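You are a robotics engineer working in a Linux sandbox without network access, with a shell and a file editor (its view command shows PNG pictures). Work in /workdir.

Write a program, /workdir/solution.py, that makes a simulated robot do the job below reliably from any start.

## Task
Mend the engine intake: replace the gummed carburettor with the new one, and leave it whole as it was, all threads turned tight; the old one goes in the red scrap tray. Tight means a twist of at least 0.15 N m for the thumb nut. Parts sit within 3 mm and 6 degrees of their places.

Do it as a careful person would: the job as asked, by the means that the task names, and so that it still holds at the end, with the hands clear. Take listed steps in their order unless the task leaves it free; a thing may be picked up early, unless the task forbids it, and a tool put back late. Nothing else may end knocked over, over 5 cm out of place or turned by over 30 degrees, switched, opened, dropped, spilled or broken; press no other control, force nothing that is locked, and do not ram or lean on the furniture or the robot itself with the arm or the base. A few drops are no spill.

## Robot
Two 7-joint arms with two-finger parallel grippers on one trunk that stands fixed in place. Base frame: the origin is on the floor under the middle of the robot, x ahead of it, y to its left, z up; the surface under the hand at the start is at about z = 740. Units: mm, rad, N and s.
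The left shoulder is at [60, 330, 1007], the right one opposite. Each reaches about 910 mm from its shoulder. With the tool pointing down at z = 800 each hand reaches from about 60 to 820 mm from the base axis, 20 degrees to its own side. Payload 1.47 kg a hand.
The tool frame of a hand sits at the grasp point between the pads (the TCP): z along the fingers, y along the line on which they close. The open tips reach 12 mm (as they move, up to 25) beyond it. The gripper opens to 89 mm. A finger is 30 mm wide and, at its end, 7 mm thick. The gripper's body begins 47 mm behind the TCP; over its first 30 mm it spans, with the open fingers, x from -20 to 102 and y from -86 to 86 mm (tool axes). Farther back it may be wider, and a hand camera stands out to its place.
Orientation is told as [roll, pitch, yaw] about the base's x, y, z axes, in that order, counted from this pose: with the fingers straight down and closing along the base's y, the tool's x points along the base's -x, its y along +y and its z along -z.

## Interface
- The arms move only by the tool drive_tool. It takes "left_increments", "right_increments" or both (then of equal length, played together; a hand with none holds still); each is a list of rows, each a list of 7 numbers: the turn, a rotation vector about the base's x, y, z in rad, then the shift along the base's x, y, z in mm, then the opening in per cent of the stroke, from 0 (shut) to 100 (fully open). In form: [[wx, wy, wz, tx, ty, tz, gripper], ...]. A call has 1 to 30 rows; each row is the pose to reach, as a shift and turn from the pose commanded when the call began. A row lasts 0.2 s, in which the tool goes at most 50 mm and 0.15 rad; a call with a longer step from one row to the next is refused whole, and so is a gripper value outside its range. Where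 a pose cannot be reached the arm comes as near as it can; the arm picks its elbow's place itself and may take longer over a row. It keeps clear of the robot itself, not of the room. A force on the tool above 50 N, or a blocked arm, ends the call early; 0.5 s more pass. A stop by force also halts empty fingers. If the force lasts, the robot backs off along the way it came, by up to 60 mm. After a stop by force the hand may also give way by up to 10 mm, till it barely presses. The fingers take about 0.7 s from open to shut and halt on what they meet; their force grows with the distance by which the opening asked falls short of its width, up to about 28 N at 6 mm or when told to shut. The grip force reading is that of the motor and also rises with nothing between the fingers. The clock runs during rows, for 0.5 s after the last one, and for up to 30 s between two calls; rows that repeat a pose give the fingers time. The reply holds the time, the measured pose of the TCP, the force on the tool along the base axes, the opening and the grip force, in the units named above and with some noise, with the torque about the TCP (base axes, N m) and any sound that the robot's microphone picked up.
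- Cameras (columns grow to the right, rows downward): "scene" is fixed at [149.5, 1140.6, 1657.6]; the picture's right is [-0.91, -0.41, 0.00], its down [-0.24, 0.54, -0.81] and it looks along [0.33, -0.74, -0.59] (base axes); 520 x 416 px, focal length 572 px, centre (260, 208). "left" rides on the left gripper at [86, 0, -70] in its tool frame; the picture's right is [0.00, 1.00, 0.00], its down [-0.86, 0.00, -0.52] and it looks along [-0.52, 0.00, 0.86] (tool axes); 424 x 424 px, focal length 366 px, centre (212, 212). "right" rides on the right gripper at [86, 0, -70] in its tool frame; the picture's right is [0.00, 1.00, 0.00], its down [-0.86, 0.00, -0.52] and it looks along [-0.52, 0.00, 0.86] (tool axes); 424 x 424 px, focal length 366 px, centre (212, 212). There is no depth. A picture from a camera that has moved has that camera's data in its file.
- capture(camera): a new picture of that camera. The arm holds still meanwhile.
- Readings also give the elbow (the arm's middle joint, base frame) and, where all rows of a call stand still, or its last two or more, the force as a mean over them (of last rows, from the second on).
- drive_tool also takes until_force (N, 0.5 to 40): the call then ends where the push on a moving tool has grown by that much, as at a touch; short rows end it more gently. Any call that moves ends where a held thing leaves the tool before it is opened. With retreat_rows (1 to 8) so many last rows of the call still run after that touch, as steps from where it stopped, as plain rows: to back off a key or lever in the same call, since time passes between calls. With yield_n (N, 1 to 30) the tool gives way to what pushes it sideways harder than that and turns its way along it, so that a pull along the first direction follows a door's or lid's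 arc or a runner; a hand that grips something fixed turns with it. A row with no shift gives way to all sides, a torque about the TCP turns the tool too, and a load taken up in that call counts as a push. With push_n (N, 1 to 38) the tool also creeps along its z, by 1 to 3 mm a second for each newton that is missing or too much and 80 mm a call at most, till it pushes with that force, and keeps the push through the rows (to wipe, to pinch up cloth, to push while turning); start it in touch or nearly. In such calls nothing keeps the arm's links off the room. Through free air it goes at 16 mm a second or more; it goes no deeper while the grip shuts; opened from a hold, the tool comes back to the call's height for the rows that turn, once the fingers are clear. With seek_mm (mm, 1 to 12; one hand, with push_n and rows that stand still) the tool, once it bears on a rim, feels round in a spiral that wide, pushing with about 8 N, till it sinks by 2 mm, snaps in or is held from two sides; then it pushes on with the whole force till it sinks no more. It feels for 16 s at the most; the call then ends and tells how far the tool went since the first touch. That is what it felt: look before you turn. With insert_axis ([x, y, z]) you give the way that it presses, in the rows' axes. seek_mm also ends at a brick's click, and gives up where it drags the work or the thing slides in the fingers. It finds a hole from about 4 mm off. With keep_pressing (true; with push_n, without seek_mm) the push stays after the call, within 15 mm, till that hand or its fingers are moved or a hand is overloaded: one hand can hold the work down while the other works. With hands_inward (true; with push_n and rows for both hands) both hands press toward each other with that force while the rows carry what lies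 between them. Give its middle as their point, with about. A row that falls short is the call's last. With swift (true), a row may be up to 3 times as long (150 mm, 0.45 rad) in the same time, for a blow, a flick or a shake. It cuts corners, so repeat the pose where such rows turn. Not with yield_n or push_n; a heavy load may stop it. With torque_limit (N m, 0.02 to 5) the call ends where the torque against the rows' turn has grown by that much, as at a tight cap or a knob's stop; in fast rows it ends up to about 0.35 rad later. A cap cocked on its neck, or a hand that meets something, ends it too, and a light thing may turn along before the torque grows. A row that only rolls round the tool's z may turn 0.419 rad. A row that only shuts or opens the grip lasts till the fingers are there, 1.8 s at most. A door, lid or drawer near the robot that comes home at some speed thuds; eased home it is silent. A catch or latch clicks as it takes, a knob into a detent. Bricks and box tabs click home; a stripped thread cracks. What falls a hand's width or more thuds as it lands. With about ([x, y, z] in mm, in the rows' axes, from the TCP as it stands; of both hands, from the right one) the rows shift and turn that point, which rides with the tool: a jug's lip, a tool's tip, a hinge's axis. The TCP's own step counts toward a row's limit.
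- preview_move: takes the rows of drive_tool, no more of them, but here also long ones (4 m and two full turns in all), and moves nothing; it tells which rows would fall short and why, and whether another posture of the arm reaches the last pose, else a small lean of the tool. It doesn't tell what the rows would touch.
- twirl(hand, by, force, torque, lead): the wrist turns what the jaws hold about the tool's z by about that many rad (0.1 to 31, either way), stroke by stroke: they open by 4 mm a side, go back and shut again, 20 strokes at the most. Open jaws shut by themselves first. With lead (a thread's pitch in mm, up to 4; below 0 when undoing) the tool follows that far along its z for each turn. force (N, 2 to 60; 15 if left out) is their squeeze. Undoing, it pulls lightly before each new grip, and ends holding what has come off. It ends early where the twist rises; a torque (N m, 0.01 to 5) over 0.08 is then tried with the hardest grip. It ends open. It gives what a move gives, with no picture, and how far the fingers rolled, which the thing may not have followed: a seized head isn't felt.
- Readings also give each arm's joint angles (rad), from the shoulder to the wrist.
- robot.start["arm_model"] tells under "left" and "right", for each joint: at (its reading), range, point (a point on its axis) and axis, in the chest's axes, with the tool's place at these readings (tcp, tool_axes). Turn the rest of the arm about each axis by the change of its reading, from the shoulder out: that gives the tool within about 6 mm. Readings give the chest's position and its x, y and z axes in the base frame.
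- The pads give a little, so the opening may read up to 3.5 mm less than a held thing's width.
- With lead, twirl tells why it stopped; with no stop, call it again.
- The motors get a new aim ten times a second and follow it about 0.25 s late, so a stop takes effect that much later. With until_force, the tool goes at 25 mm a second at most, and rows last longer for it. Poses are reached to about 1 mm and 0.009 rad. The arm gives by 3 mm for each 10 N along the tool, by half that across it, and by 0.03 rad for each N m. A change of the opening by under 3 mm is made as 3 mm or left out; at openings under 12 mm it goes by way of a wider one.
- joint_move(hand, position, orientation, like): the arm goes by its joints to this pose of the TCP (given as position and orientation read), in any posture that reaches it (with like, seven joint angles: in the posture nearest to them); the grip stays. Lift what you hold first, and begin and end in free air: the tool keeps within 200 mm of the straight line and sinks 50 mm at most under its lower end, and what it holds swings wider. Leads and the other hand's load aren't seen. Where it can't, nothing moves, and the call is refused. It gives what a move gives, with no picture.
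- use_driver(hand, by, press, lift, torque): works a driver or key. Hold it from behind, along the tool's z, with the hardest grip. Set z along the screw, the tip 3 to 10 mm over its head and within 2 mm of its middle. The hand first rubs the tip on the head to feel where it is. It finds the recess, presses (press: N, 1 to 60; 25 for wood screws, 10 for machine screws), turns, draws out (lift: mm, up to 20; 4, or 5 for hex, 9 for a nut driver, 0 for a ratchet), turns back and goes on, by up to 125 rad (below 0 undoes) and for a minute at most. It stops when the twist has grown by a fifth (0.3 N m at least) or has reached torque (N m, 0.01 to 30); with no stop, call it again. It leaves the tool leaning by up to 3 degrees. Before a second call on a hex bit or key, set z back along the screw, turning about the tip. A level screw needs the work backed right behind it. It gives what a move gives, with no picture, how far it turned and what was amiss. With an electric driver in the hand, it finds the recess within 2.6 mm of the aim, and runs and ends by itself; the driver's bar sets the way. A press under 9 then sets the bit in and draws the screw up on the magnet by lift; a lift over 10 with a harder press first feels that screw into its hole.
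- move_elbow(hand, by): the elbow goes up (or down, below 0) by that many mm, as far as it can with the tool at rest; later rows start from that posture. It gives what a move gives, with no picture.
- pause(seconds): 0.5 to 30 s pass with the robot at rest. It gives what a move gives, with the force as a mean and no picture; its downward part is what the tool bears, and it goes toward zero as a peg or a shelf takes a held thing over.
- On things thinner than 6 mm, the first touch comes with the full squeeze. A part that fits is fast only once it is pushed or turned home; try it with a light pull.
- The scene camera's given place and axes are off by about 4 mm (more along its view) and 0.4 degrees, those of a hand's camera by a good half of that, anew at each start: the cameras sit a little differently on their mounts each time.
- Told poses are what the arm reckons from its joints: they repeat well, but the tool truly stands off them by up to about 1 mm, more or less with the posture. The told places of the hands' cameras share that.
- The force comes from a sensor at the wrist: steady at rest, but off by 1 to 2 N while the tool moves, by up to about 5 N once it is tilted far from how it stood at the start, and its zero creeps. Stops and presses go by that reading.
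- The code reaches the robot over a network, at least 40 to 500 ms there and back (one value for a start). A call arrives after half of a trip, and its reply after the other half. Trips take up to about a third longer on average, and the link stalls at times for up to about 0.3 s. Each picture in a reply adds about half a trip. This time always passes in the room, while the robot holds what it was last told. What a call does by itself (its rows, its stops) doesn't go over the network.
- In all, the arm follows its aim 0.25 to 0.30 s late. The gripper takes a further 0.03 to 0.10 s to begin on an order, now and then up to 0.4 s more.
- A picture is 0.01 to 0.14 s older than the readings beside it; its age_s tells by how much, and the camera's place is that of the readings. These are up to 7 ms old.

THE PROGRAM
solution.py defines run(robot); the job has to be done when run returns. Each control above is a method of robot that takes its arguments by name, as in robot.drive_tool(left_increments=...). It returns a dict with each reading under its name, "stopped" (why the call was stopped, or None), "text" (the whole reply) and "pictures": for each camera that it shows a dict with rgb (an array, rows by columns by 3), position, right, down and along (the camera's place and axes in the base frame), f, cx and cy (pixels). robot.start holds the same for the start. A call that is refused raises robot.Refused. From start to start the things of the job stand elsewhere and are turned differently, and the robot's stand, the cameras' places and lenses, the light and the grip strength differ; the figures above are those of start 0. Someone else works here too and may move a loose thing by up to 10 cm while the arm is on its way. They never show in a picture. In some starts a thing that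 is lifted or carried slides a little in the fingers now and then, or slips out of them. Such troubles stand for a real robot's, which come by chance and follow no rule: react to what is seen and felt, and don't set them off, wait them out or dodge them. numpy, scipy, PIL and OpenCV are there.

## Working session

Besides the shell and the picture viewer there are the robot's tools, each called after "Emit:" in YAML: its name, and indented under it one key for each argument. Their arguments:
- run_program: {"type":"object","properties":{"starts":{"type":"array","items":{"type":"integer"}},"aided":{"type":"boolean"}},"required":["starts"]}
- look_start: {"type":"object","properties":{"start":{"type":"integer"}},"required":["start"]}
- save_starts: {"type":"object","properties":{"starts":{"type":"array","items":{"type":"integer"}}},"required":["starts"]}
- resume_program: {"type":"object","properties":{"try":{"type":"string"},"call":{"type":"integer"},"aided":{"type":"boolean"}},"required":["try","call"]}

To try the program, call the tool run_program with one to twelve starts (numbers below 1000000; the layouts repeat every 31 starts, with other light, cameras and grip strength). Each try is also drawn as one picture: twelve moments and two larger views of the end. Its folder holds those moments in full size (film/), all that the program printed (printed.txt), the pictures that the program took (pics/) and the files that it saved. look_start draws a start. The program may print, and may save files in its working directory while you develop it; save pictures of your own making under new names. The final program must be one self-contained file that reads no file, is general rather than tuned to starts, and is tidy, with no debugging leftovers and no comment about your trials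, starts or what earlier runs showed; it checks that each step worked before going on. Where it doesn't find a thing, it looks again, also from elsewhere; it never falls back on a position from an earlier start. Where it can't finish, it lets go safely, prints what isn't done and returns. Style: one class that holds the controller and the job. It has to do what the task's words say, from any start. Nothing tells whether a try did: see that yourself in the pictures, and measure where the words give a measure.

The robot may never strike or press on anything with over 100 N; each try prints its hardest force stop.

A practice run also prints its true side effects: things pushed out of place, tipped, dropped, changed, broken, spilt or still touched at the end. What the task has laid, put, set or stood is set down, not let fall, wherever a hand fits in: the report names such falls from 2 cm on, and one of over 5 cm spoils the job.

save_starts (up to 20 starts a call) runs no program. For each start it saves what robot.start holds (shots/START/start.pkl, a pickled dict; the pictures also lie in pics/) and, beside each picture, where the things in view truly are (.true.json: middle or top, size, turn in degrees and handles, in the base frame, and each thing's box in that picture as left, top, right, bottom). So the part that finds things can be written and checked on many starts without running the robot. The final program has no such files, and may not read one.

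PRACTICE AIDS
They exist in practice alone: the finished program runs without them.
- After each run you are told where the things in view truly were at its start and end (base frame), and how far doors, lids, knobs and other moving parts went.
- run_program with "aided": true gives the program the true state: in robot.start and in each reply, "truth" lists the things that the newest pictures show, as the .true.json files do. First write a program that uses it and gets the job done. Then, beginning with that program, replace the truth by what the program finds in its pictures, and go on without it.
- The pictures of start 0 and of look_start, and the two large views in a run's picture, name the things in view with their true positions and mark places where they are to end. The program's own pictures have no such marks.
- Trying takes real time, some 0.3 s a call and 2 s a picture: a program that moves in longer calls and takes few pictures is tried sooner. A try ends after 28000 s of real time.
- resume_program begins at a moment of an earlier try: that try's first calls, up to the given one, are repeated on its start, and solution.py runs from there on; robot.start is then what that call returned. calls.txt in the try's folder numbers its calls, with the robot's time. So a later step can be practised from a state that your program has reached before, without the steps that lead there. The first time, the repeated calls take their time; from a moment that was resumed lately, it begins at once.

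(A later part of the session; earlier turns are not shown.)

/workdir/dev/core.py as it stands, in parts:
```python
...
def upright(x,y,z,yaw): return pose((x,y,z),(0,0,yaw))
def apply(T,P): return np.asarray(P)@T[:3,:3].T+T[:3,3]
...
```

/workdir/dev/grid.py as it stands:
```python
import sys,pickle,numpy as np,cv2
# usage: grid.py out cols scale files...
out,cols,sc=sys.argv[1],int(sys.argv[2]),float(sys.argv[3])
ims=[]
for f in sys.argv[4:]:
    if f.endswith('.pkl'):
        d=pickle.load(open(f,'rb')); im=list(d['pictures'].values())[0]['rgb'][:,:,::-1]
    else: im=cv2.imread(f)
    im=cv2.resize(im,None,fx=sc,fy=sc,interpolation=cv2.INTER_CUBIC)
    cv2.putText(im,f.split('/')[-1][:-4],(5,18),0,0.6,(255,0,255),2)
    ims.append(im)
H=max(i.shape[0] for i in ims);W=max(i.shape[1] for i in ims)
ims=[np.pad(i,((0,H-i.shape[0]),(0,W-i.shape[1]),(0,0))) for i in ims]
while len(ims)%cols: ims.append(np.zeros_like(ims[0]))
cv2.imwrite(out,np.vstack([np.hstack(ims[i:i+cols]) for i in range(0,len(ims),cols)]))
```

View /workdir/view/a.png

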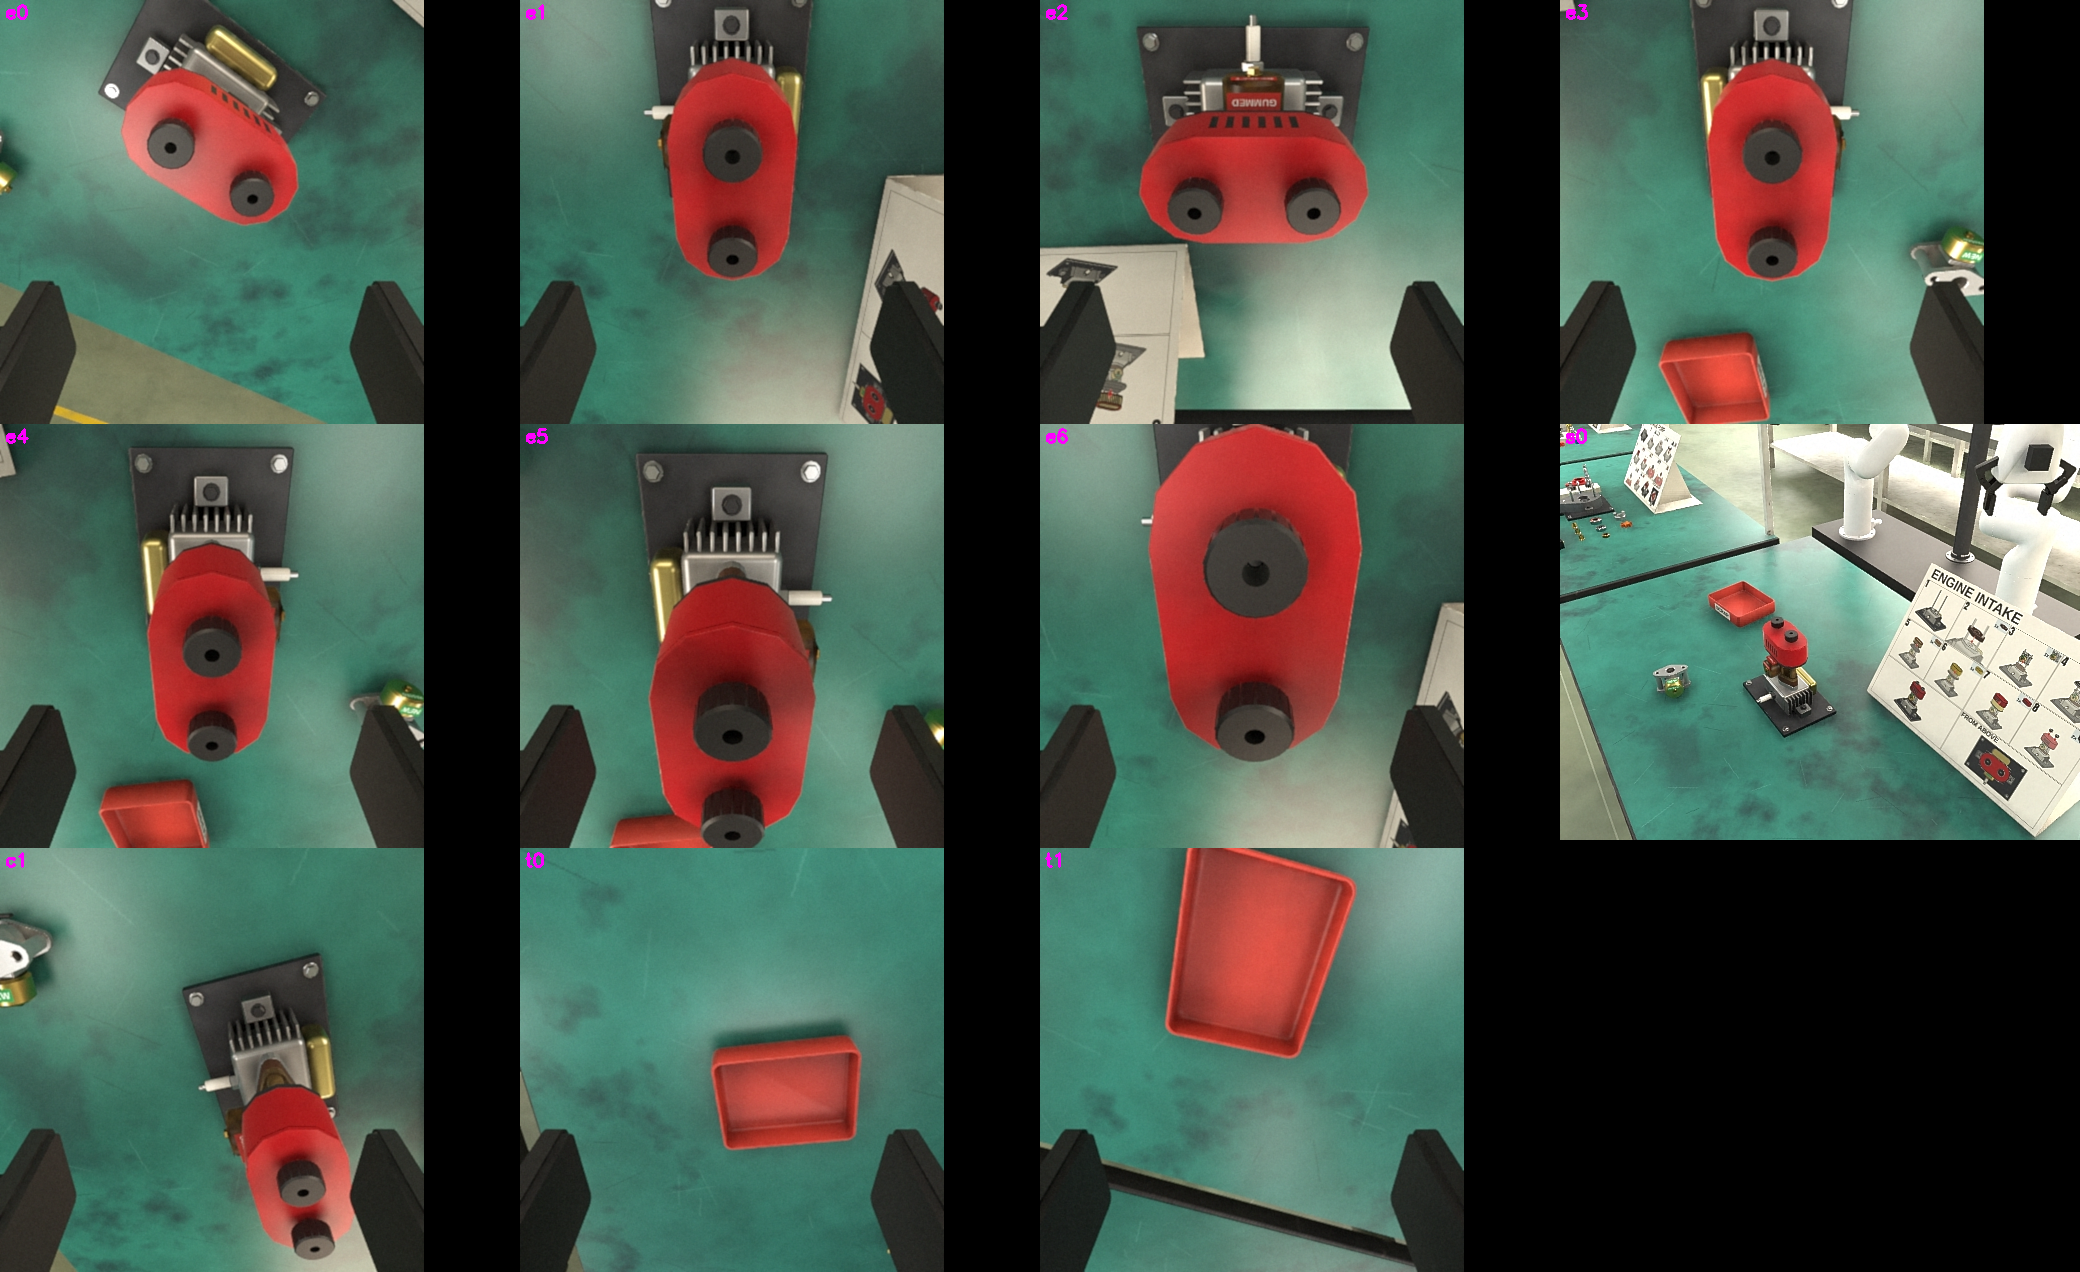

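View /workdir/view/b.png

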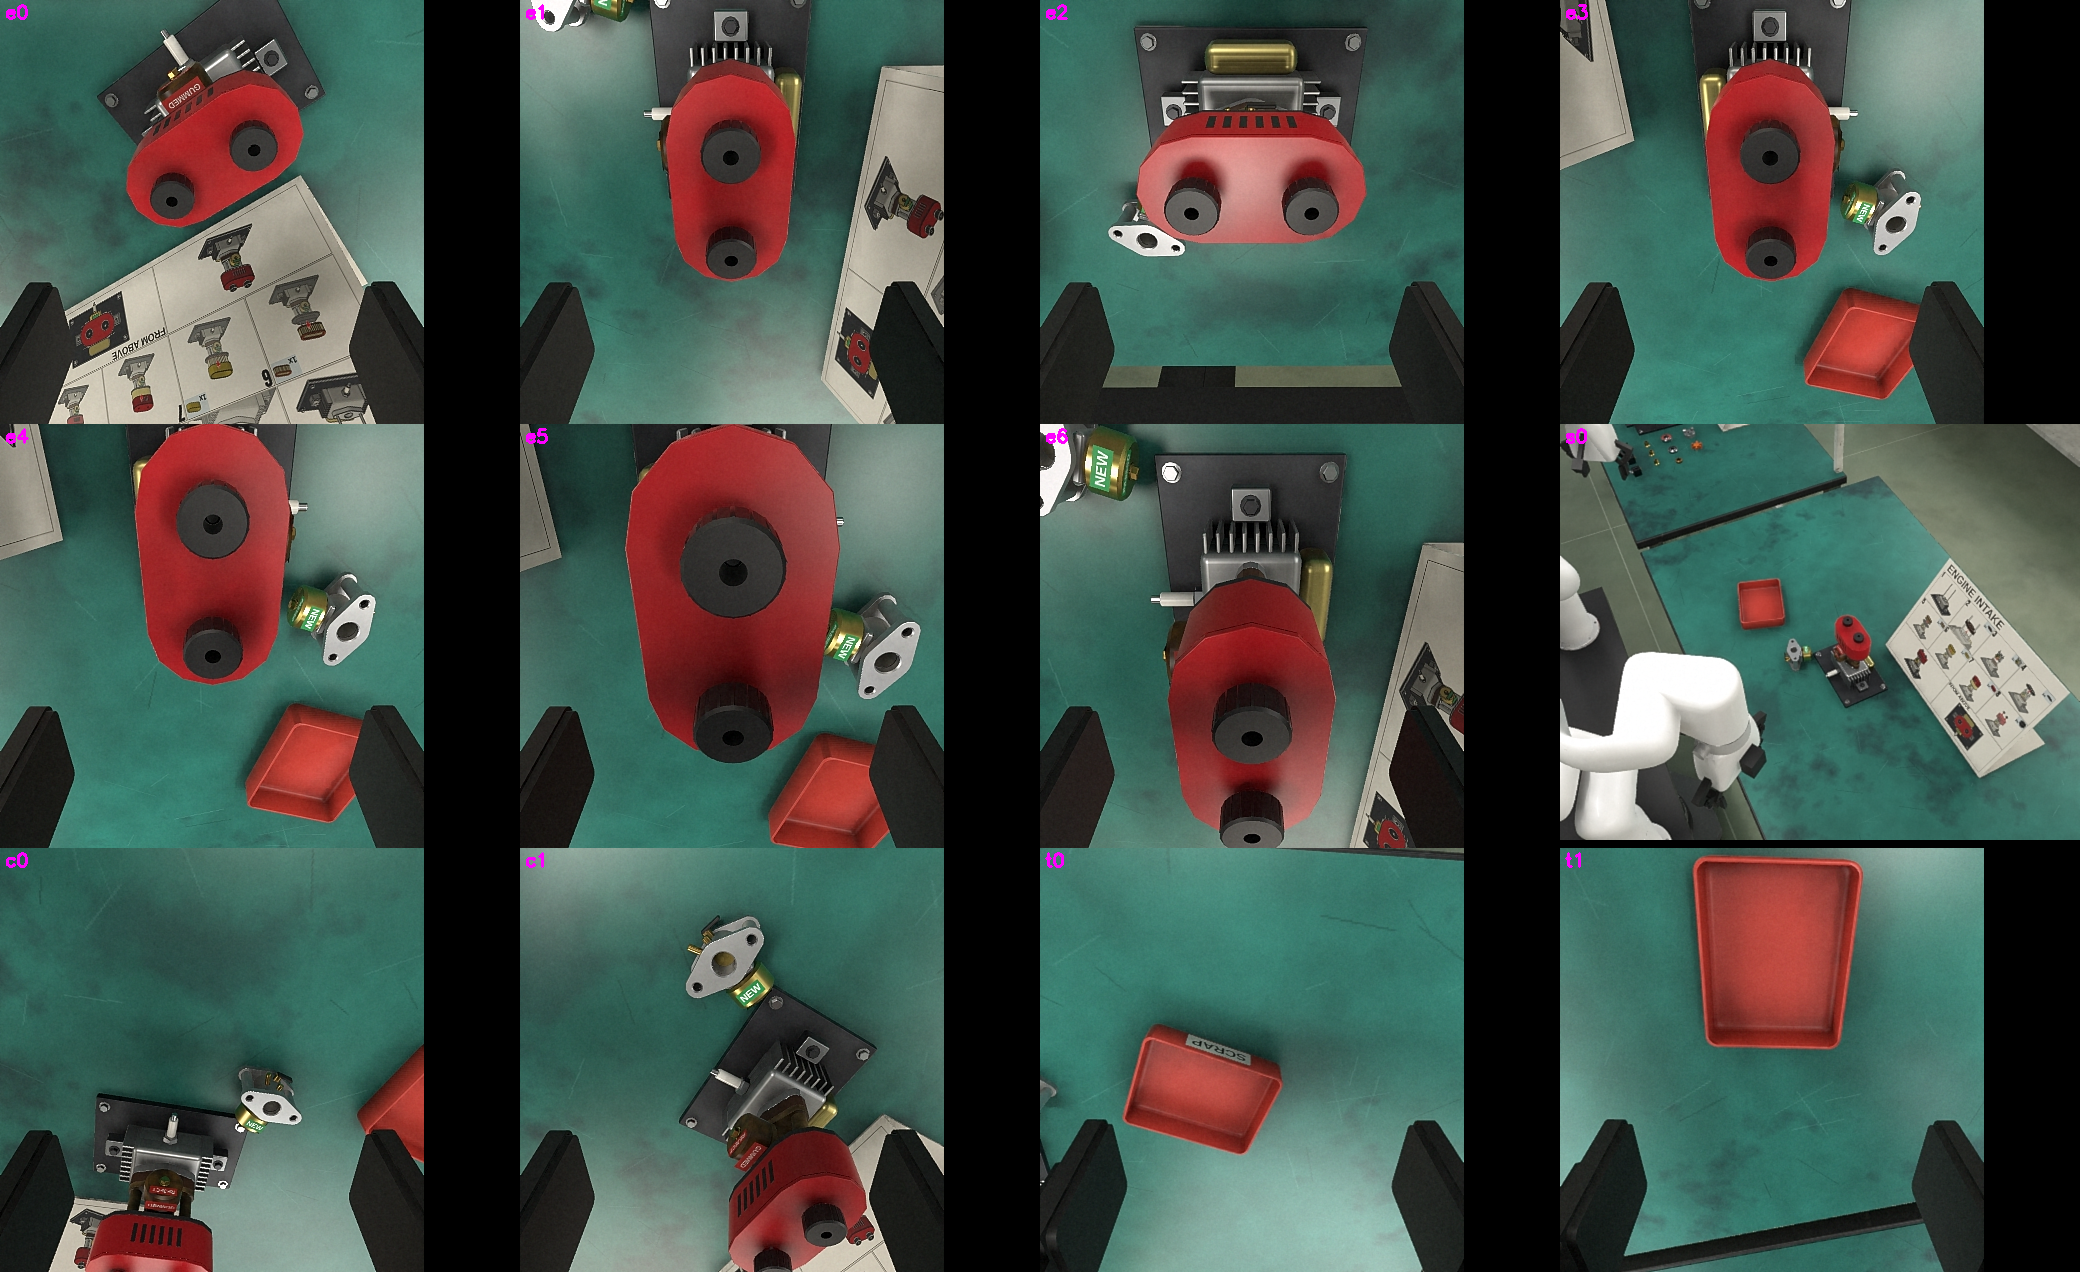

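```bash
cd /workdir && python3 - <<'E'
import cv2,numpy as np
ims=[]
for s in range(31):
    im=cv2.imread(f'shots/{s}/pics/000_scene.png'); cv2.putText(im,str(s),(5,25),0,0.9,(255,0,255),2); ims.append(im)
ims.append(ims[0]*0)
cv2.imwrite('view/a.png',np.vstack([np.hstack(ims[i:i+4]) for i in range(0,16,4)]))
cv2.imwrite('view/b.png',np.vstack([np.hstack(ims[i:i+4]) for i in range(16,32,4)]))
E
```

```text
(no output)
```

View /workdir/view/a.png

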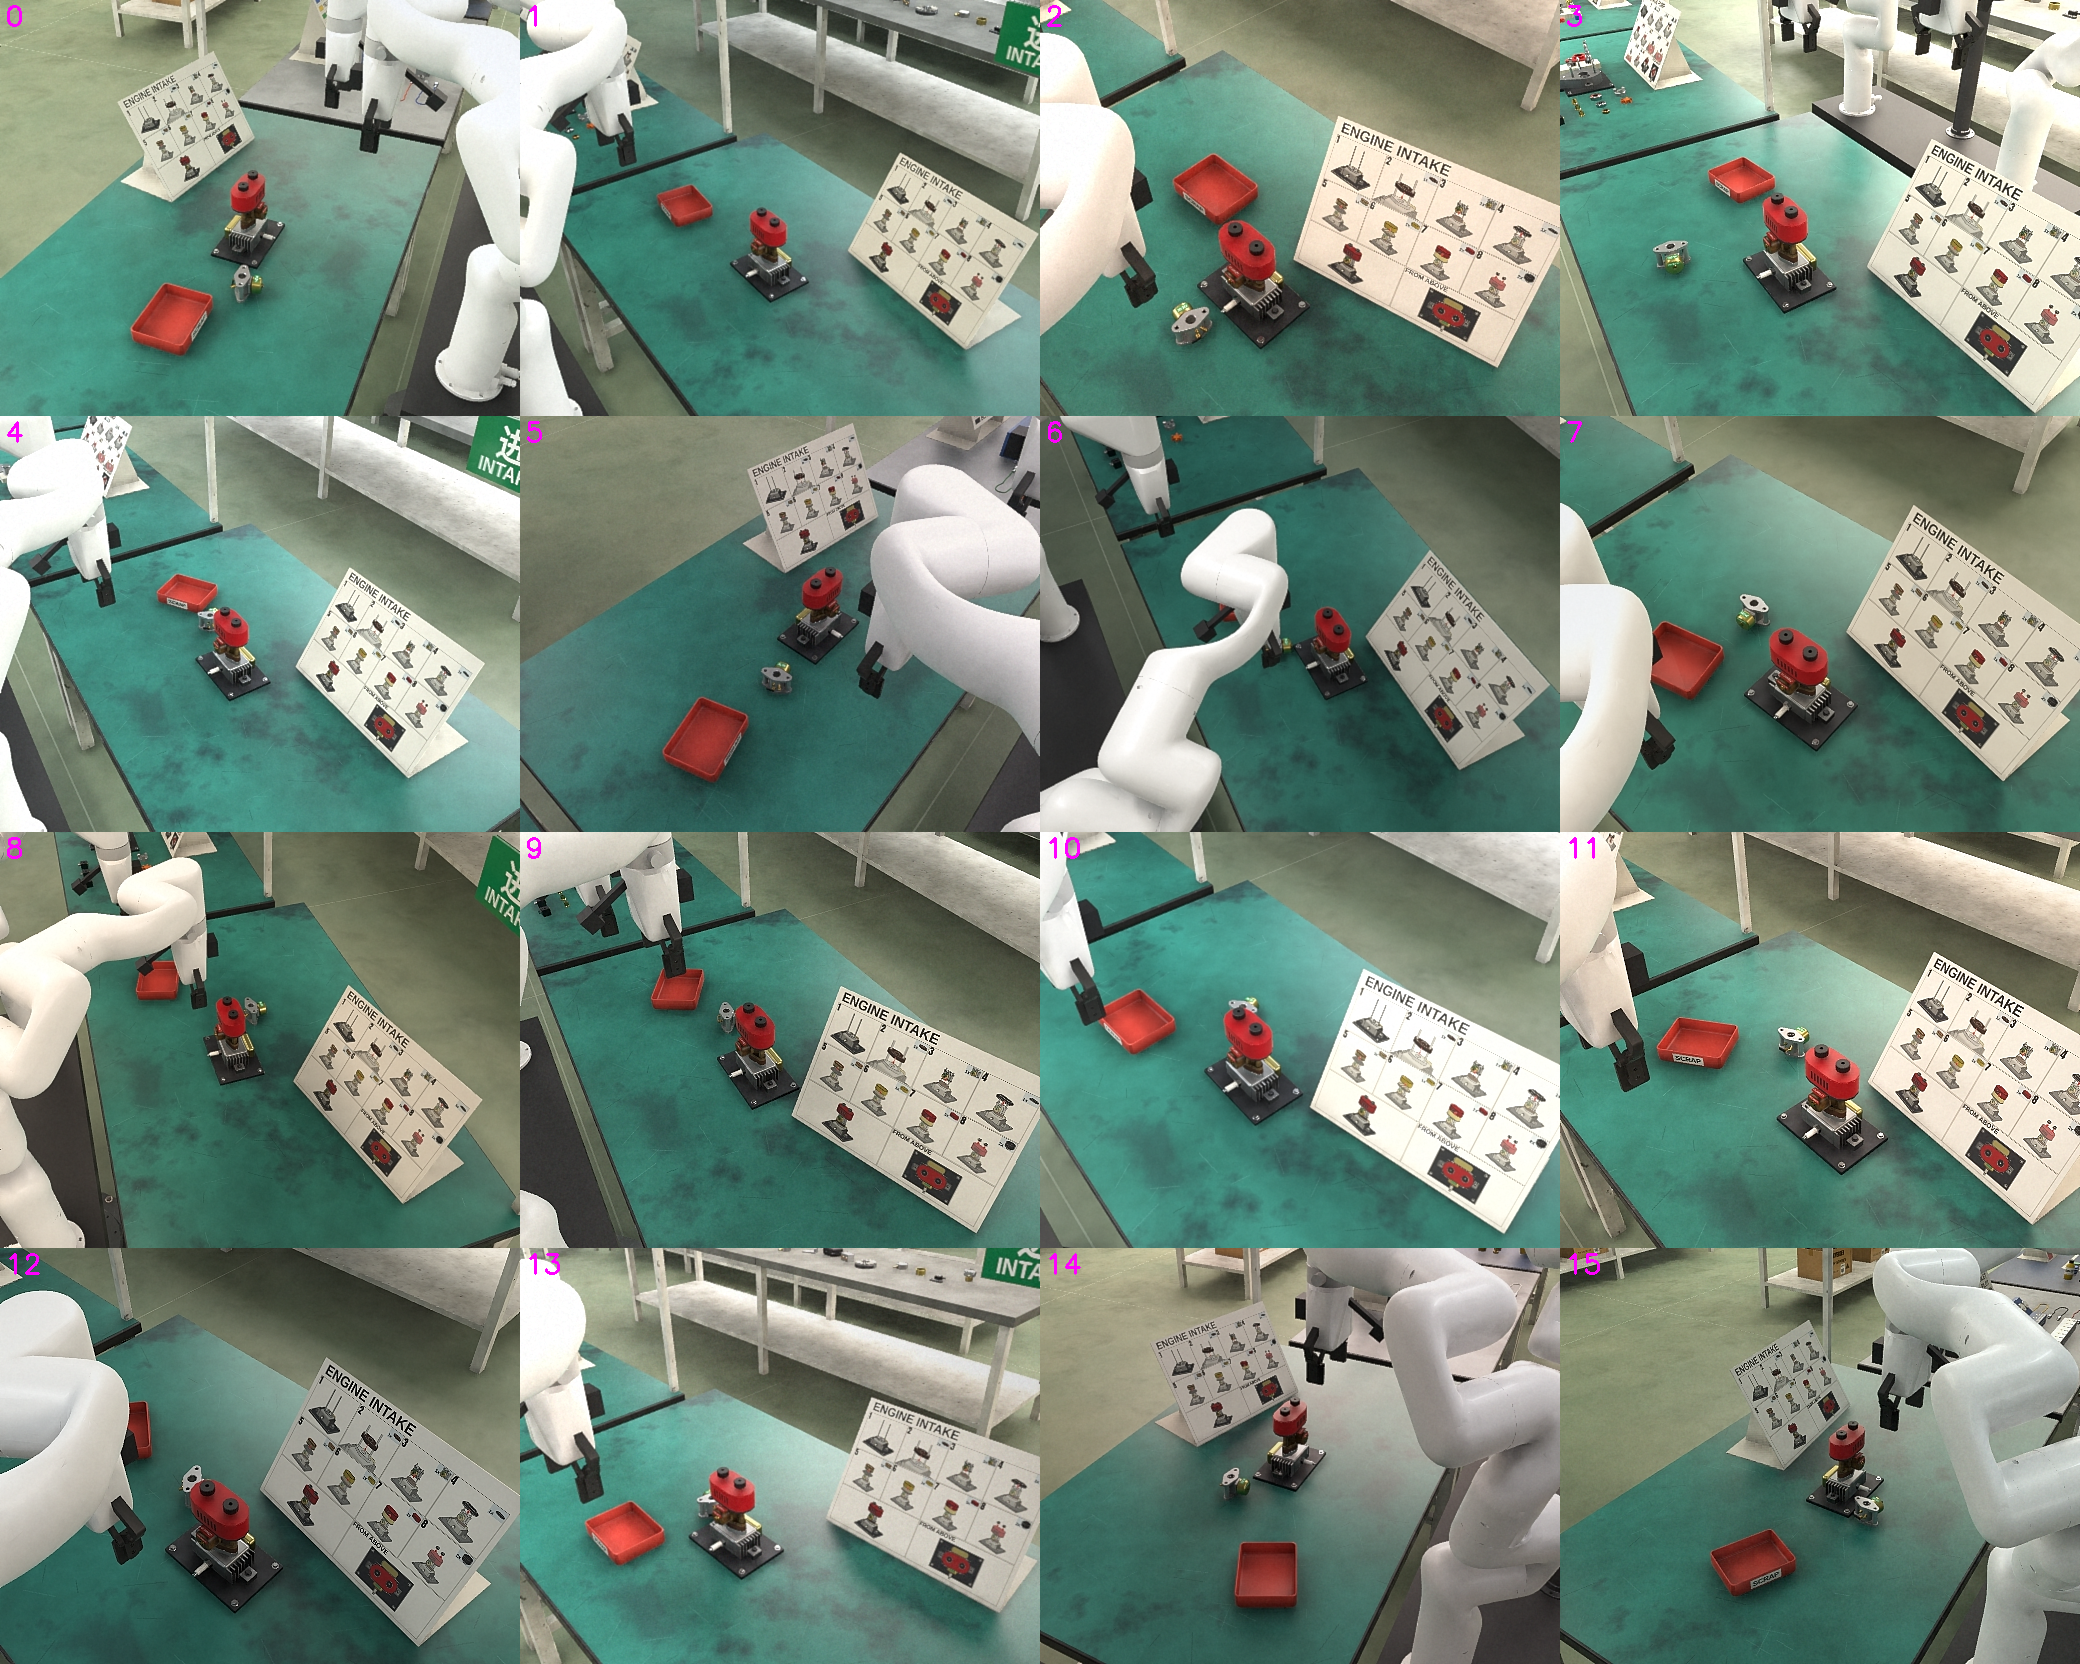

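View /workdir/view/b.png

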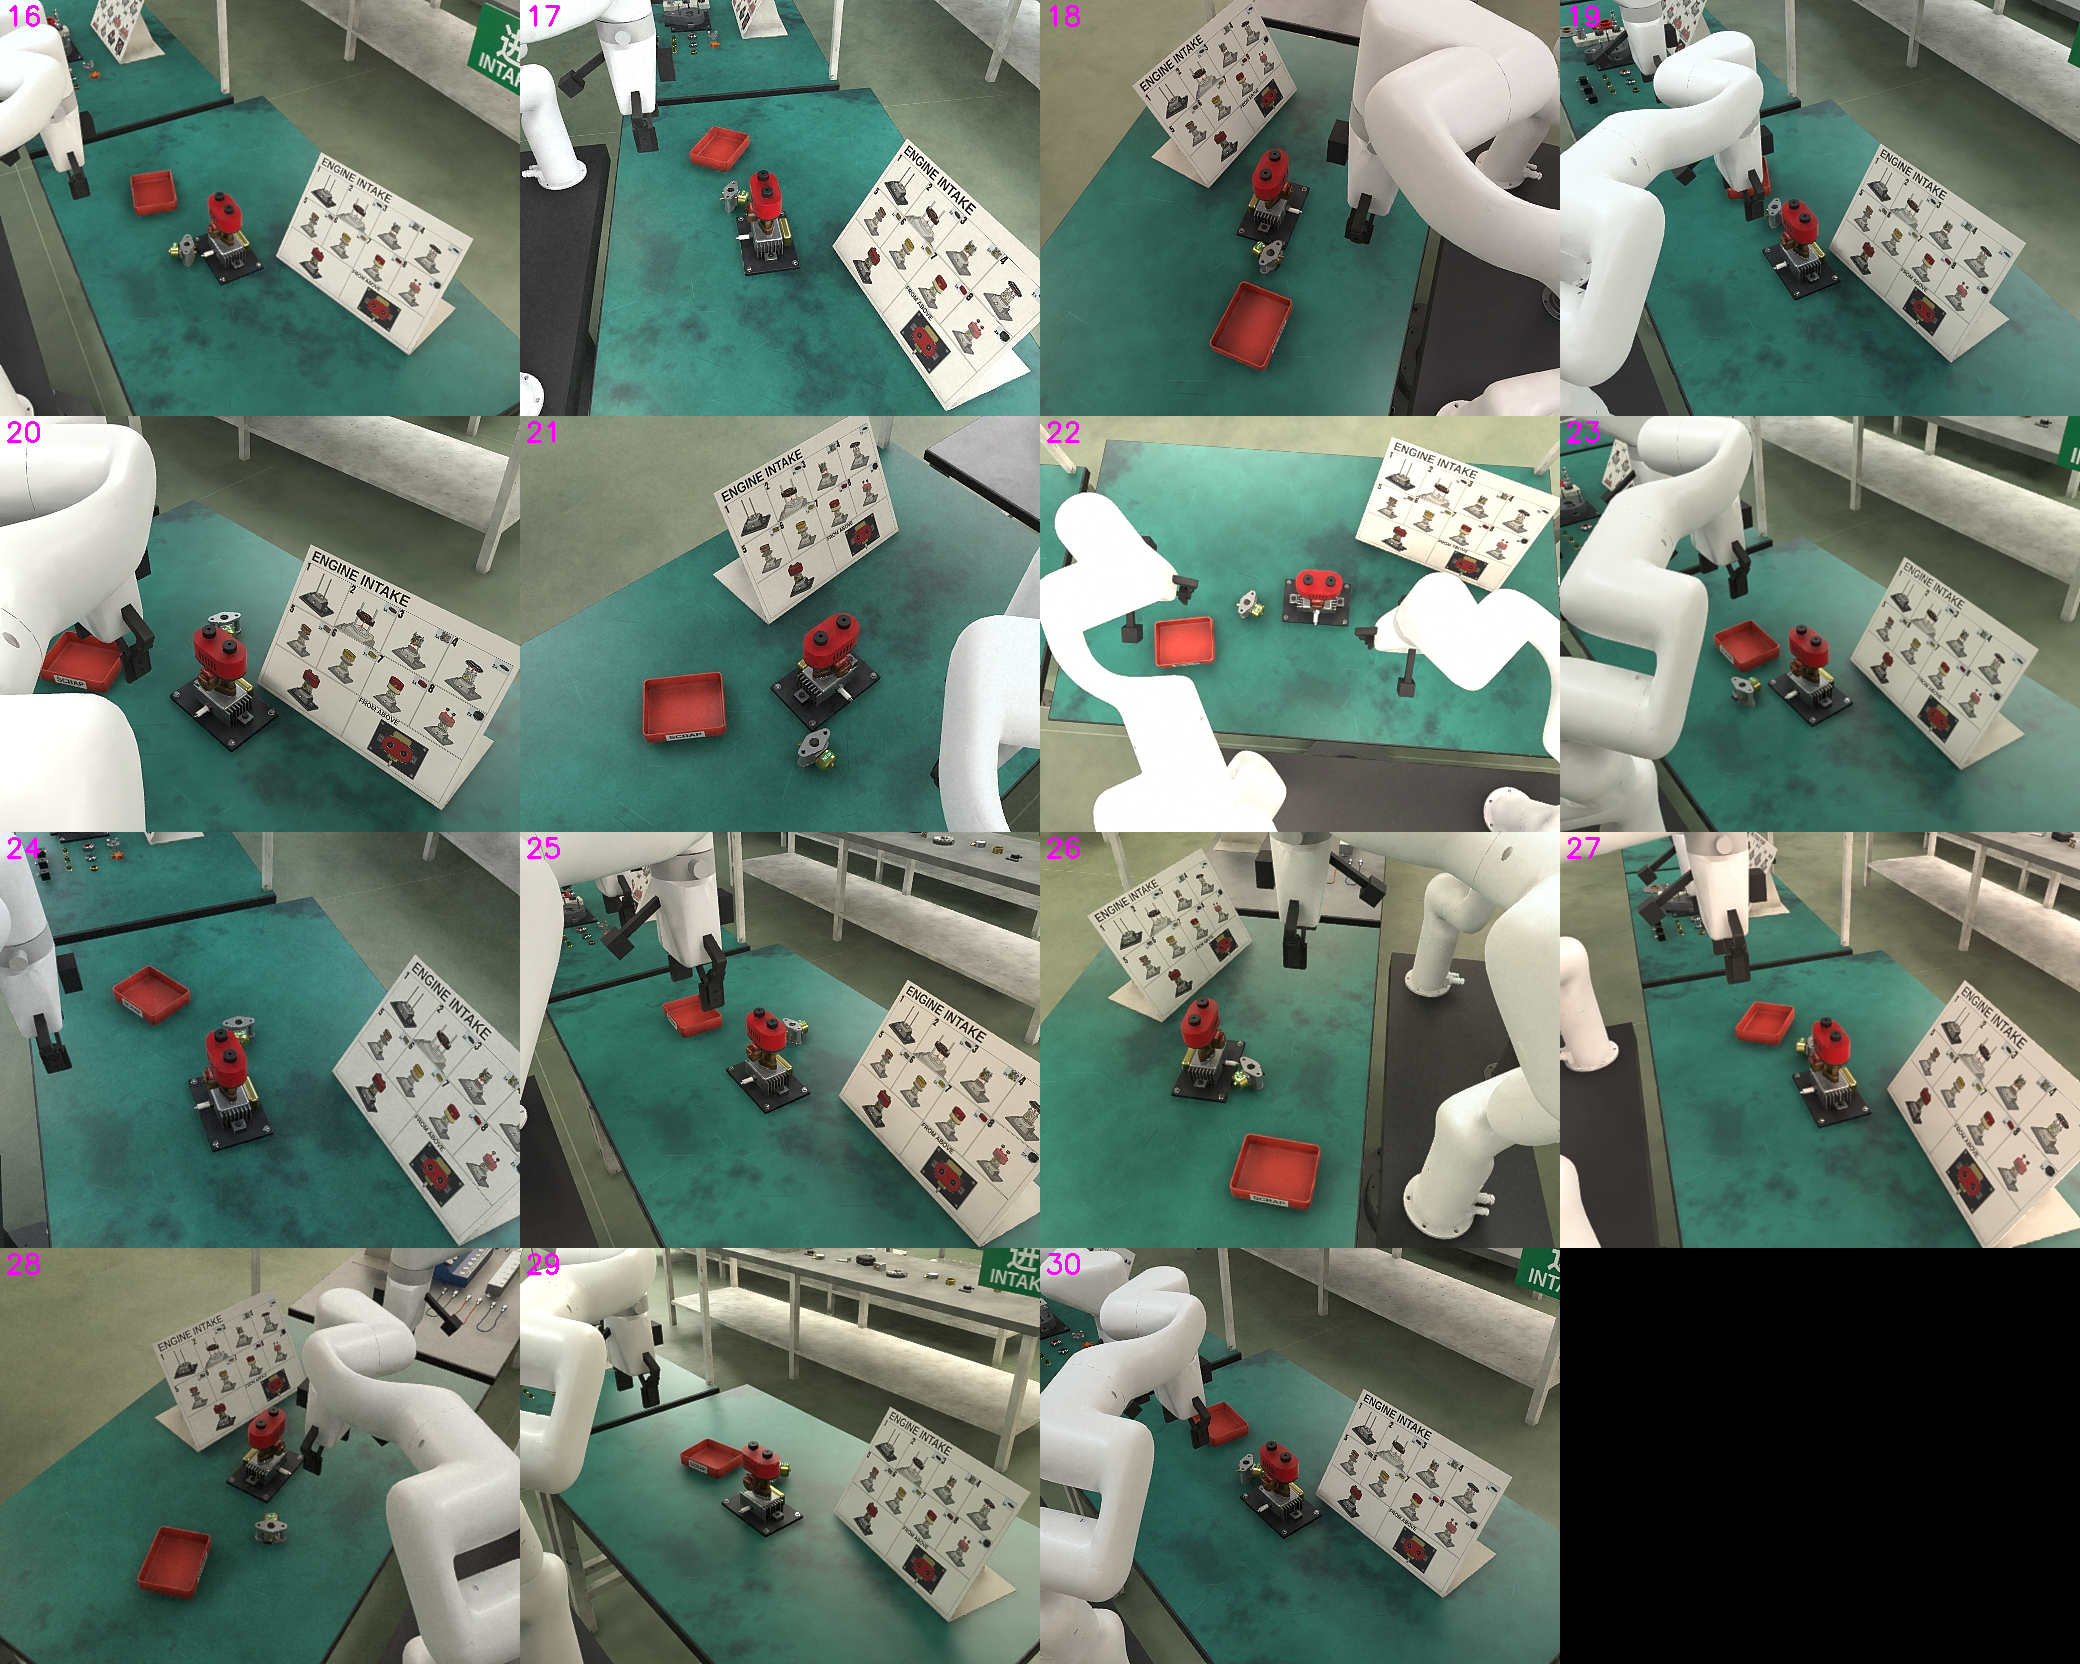

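```bash
cd /workdir && cat > dev/vlib.py <<'E'
import sys; sys.path.insert(0,'/workdir/dev')
from core import *
import glob,json
def load(f):
    d=pickle.load(open(f,'rb')); k=list(d['pictures'])[0]; return d,k,d['pictures'][k]
def camT(p):
    T=np.eye(4); T[:3,:3]=Rotation.from_matrix(np.array([p['right'],p['down'],p['along']]).T).as_matrix(); T[:3,3]=p['position']; return T
def proj(p,C,P):
    Q=apply(np.linalg.inv(C),P); return Q[...,:2]/Q[...,2:]*p['f']+[p['cx']-0.5,p['cy']-0.5]
def rect(p,C,T,half,res):
    g=np.arange(-half,half+res/2,res); X,Y=np.meshgrid(g,-g)
    uv=proj(p,C,apply(T,np.stack([X,Y,0*X],-1))).astype('f4')
    return cv2.remap(p['rgb'],uv[...,0],uv[...,1],cv2.INTER_CUBIC)
def truth(d,name):
    return [t for t in d['truth'] if t['name']==name]
def tpose(t,z=None):
    c=t.get('centre',t.get('top')); return upright(c[0],c[1],c[2] if z is None else z,np.radians(t['yaw']))
def grid(im,half,res,step=10):
    im=im[:,:,::-1].copy()
    for v in range(-int(half//step)*step,int(half)+1,step):
        k=int(round((v+half)/res))
        for w in range(-int(half//step)*step,int(half)+1,step):
            cv2.circle(im,(k,int(round((half-w)/res))),1,(255,255,0),-1)
    return im
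E
python3 - <<'E'
import sys; sys.path.insert(0,'/workdir/dev')
from vlib import *
ims=[]
for f in ['runs/013_start6/e6.pkl','runs/013_start6/e5.pkl','runs/013_start6/e2.pkl']:
    d,k,p=load(f); t=truth(d,'air cleaner cover')[0]
    ims.append(grid(rect(p,camT(p),tpose(t,910),65,0.2),65,0.2))
row2=[]
for f in ['runs/013_start6/c1.pkl','runs/013_start22/c1.pkl']:
    d,k,p=load(f); t=truth(d,'new carburettor')[0]
    row2.append(grid(rect(p,camT(p),tpose(t,790),65,0.2),65,0.2))
d,k,p=load('runs/013_start6/t1.pkl'); t=truth(d,'red scrap tray')[0]
row2.append(grid(rect(p,camT(p),tpose(t,775),97.5,0.3),97.5,0.3))
cv2.imwrite('view/a.png',np.vstack([np.hstack(ims),np.hstack(row2)]))
E
ls runs/00[4589]_start0/*.pkl runs/010_start0/*.pkl | xargs -n 30 | sed 's#runs/##g'
```

```text
004_start0/a0.pkl 004_start0/a1.pkl 004_start0/a2.pkl 004_start0/b0.pkl 004_start0/b1.pkl 004_start0/b2.pkl 004_start0/b3.pkl 004_start0/c0.pkl 004_start0/c1.pkl 004_start0/c2.pkl 005_start0/n0_0.pkl 005_start0/n0_1.pkl 005_start0/n0_2.pkl 005_start0/n0_3.pkl 005_start0/n0_4.pkl 005_start0/n1_0.pkl 005_start0/n1_1.pkl 005_start0/n1_2.pkl 005_start0/n1_3.pkl 005_start0/n1_4.pkl 008_start0/c0.pkl 008_start0/c1.pkl 008_start0/r0.pkl 008_start0/u0.pkl 008_start0/u1.pkl 008_start0/u2.pkl 008_start0/u3.pkl 008_start0/u4.pkl 008_start0/u5.pkl 008_start0/u6.pkl
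009_start0/a0.pkl 009_start0/a1.pkl 009_start0/a2.pkl 009_start0/a3.pkl 009_start0/a4.pkl 009_start0/b0.pkl 009_start0/b1.pkl 009_start0/b2.pkl 009_start0/b3.pkl 009_start0/d0.pkl 009_start0/d1.pkl 009_start0/e0.pkl 009_start0/e1.pkl 009_start0/e2.pkl 009_start0/e3.pkl 009_start0/e4.pkl 009_start0/s2.pkl 009_start0/s3.pkl 009_start0/t2.pkl 009_start0/t3.pkl 010_start0/a0.pkl 010_start0/a1.pkl 010_start0/a2.pkl 010_start0/a3.pkl 010_start0/a4.pkl 010_start0/a5.pkl 010_start0/n0_0.pkl 010_start0/n0_1.pkl 010_start0/n0_2.pkl 010_start0/n1_0.pkl
010_start0/n1_1.pkl 010_start0/n1_2.pkl
```

View /workdir/view/a.png

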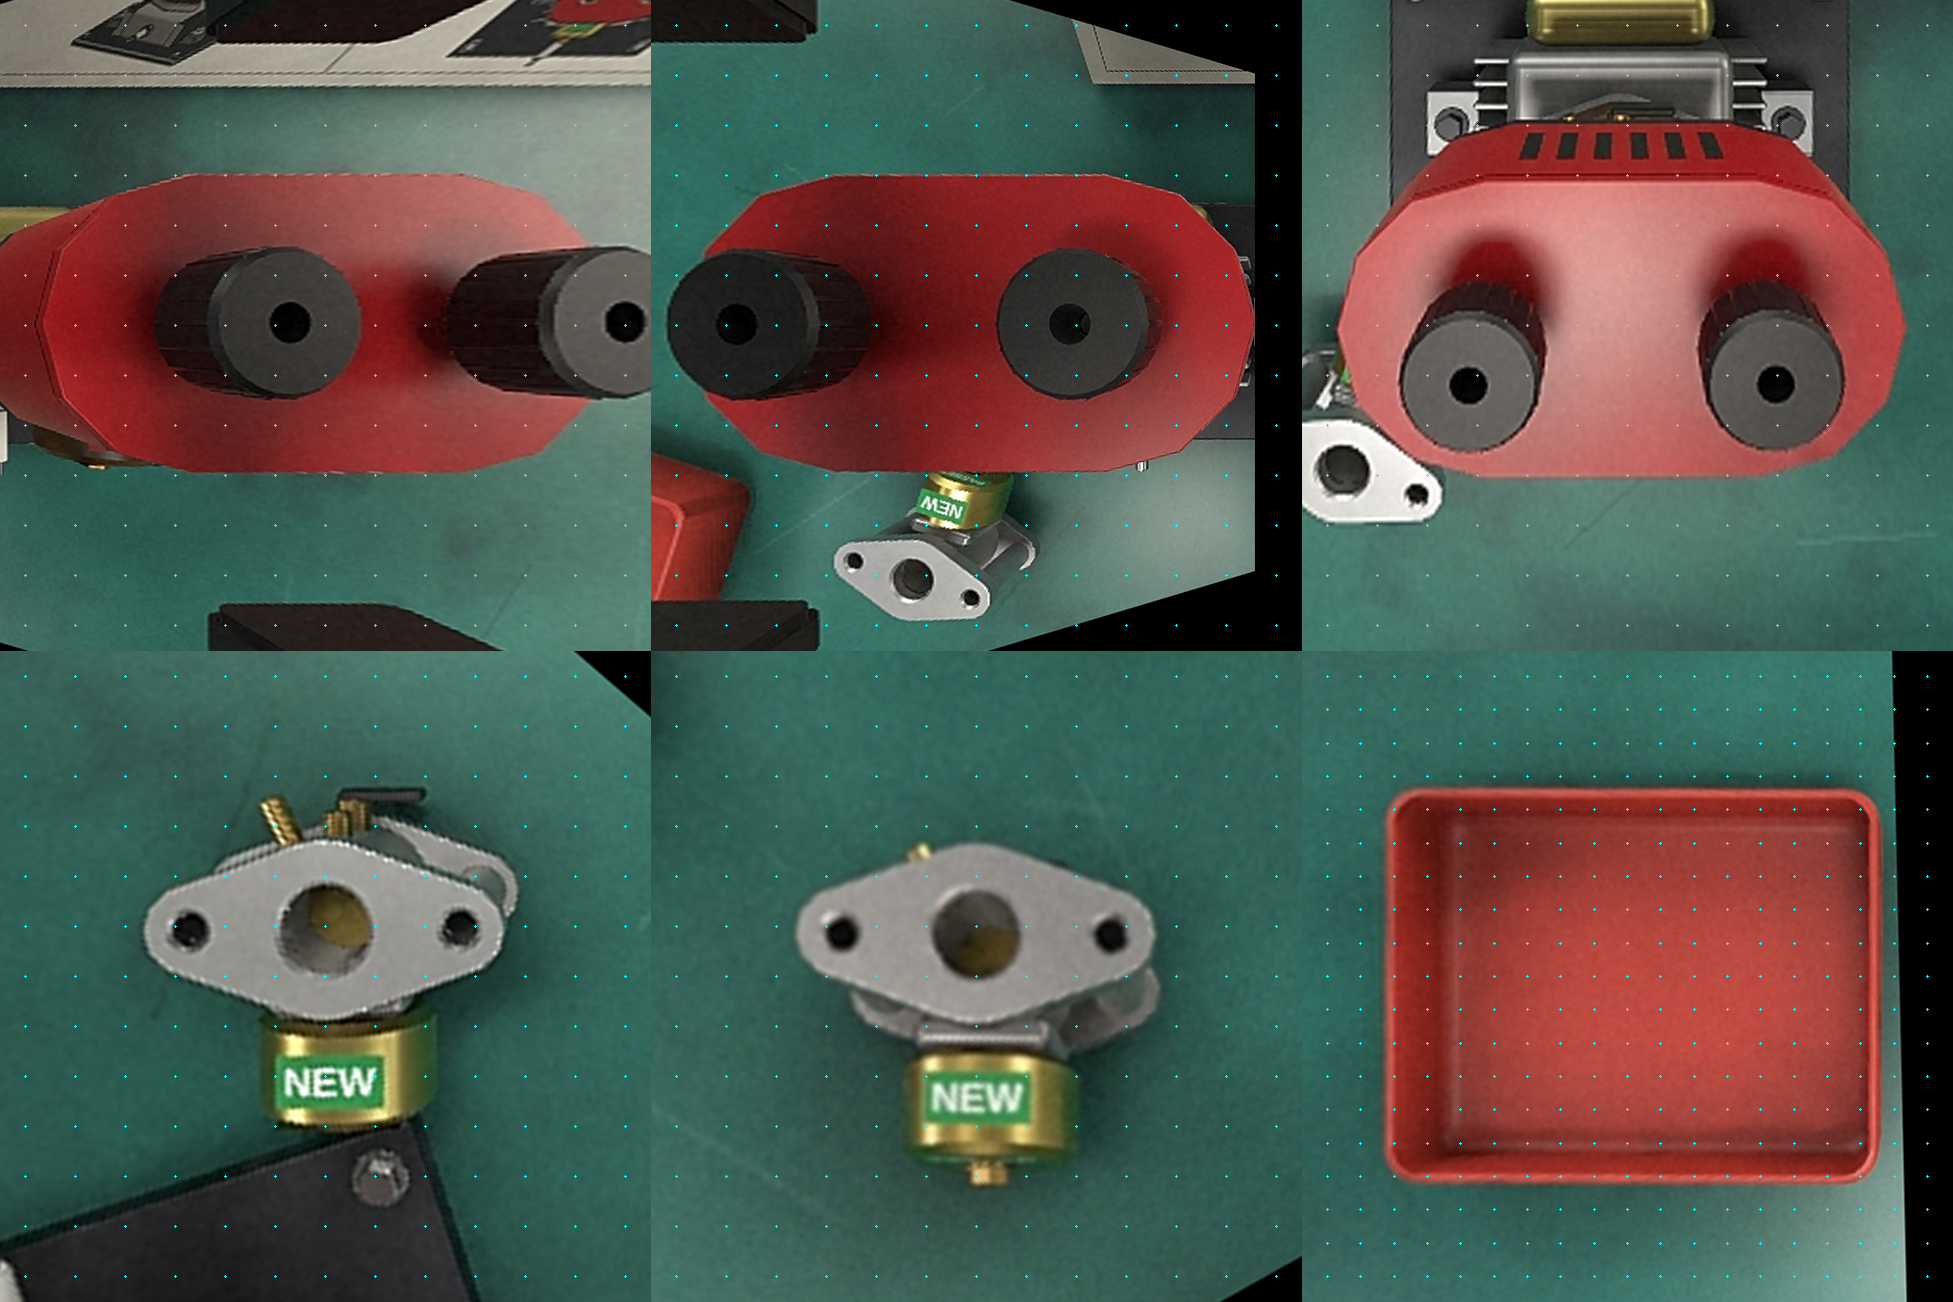

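```bash
cd /workdir && python3 dev/grid.py view/a.png 5 0.95 runs/008_start0/{u0,u1,u2,u3,u4,u5,u6,c0,c1}.pkl runs/009_start0/{a0,a1,a2,a4,b0,b3,d0,d1,e0,e1,e2}.pkl && python3 dev/grid.py view/b.png 5 0.95 runs/009_start0/{e3,e4}.pkl runs/010_start0/{a0,a1,a2,a3,a4,a5,n0_0,n0_1,n0_2,n1_0,n1_1,n1_2}.pkl runs/004_start0/{c0,c1,c2}.pkl runs/005_start0/n0_{0,2,4}.pkl
```

```text
(no output)
```

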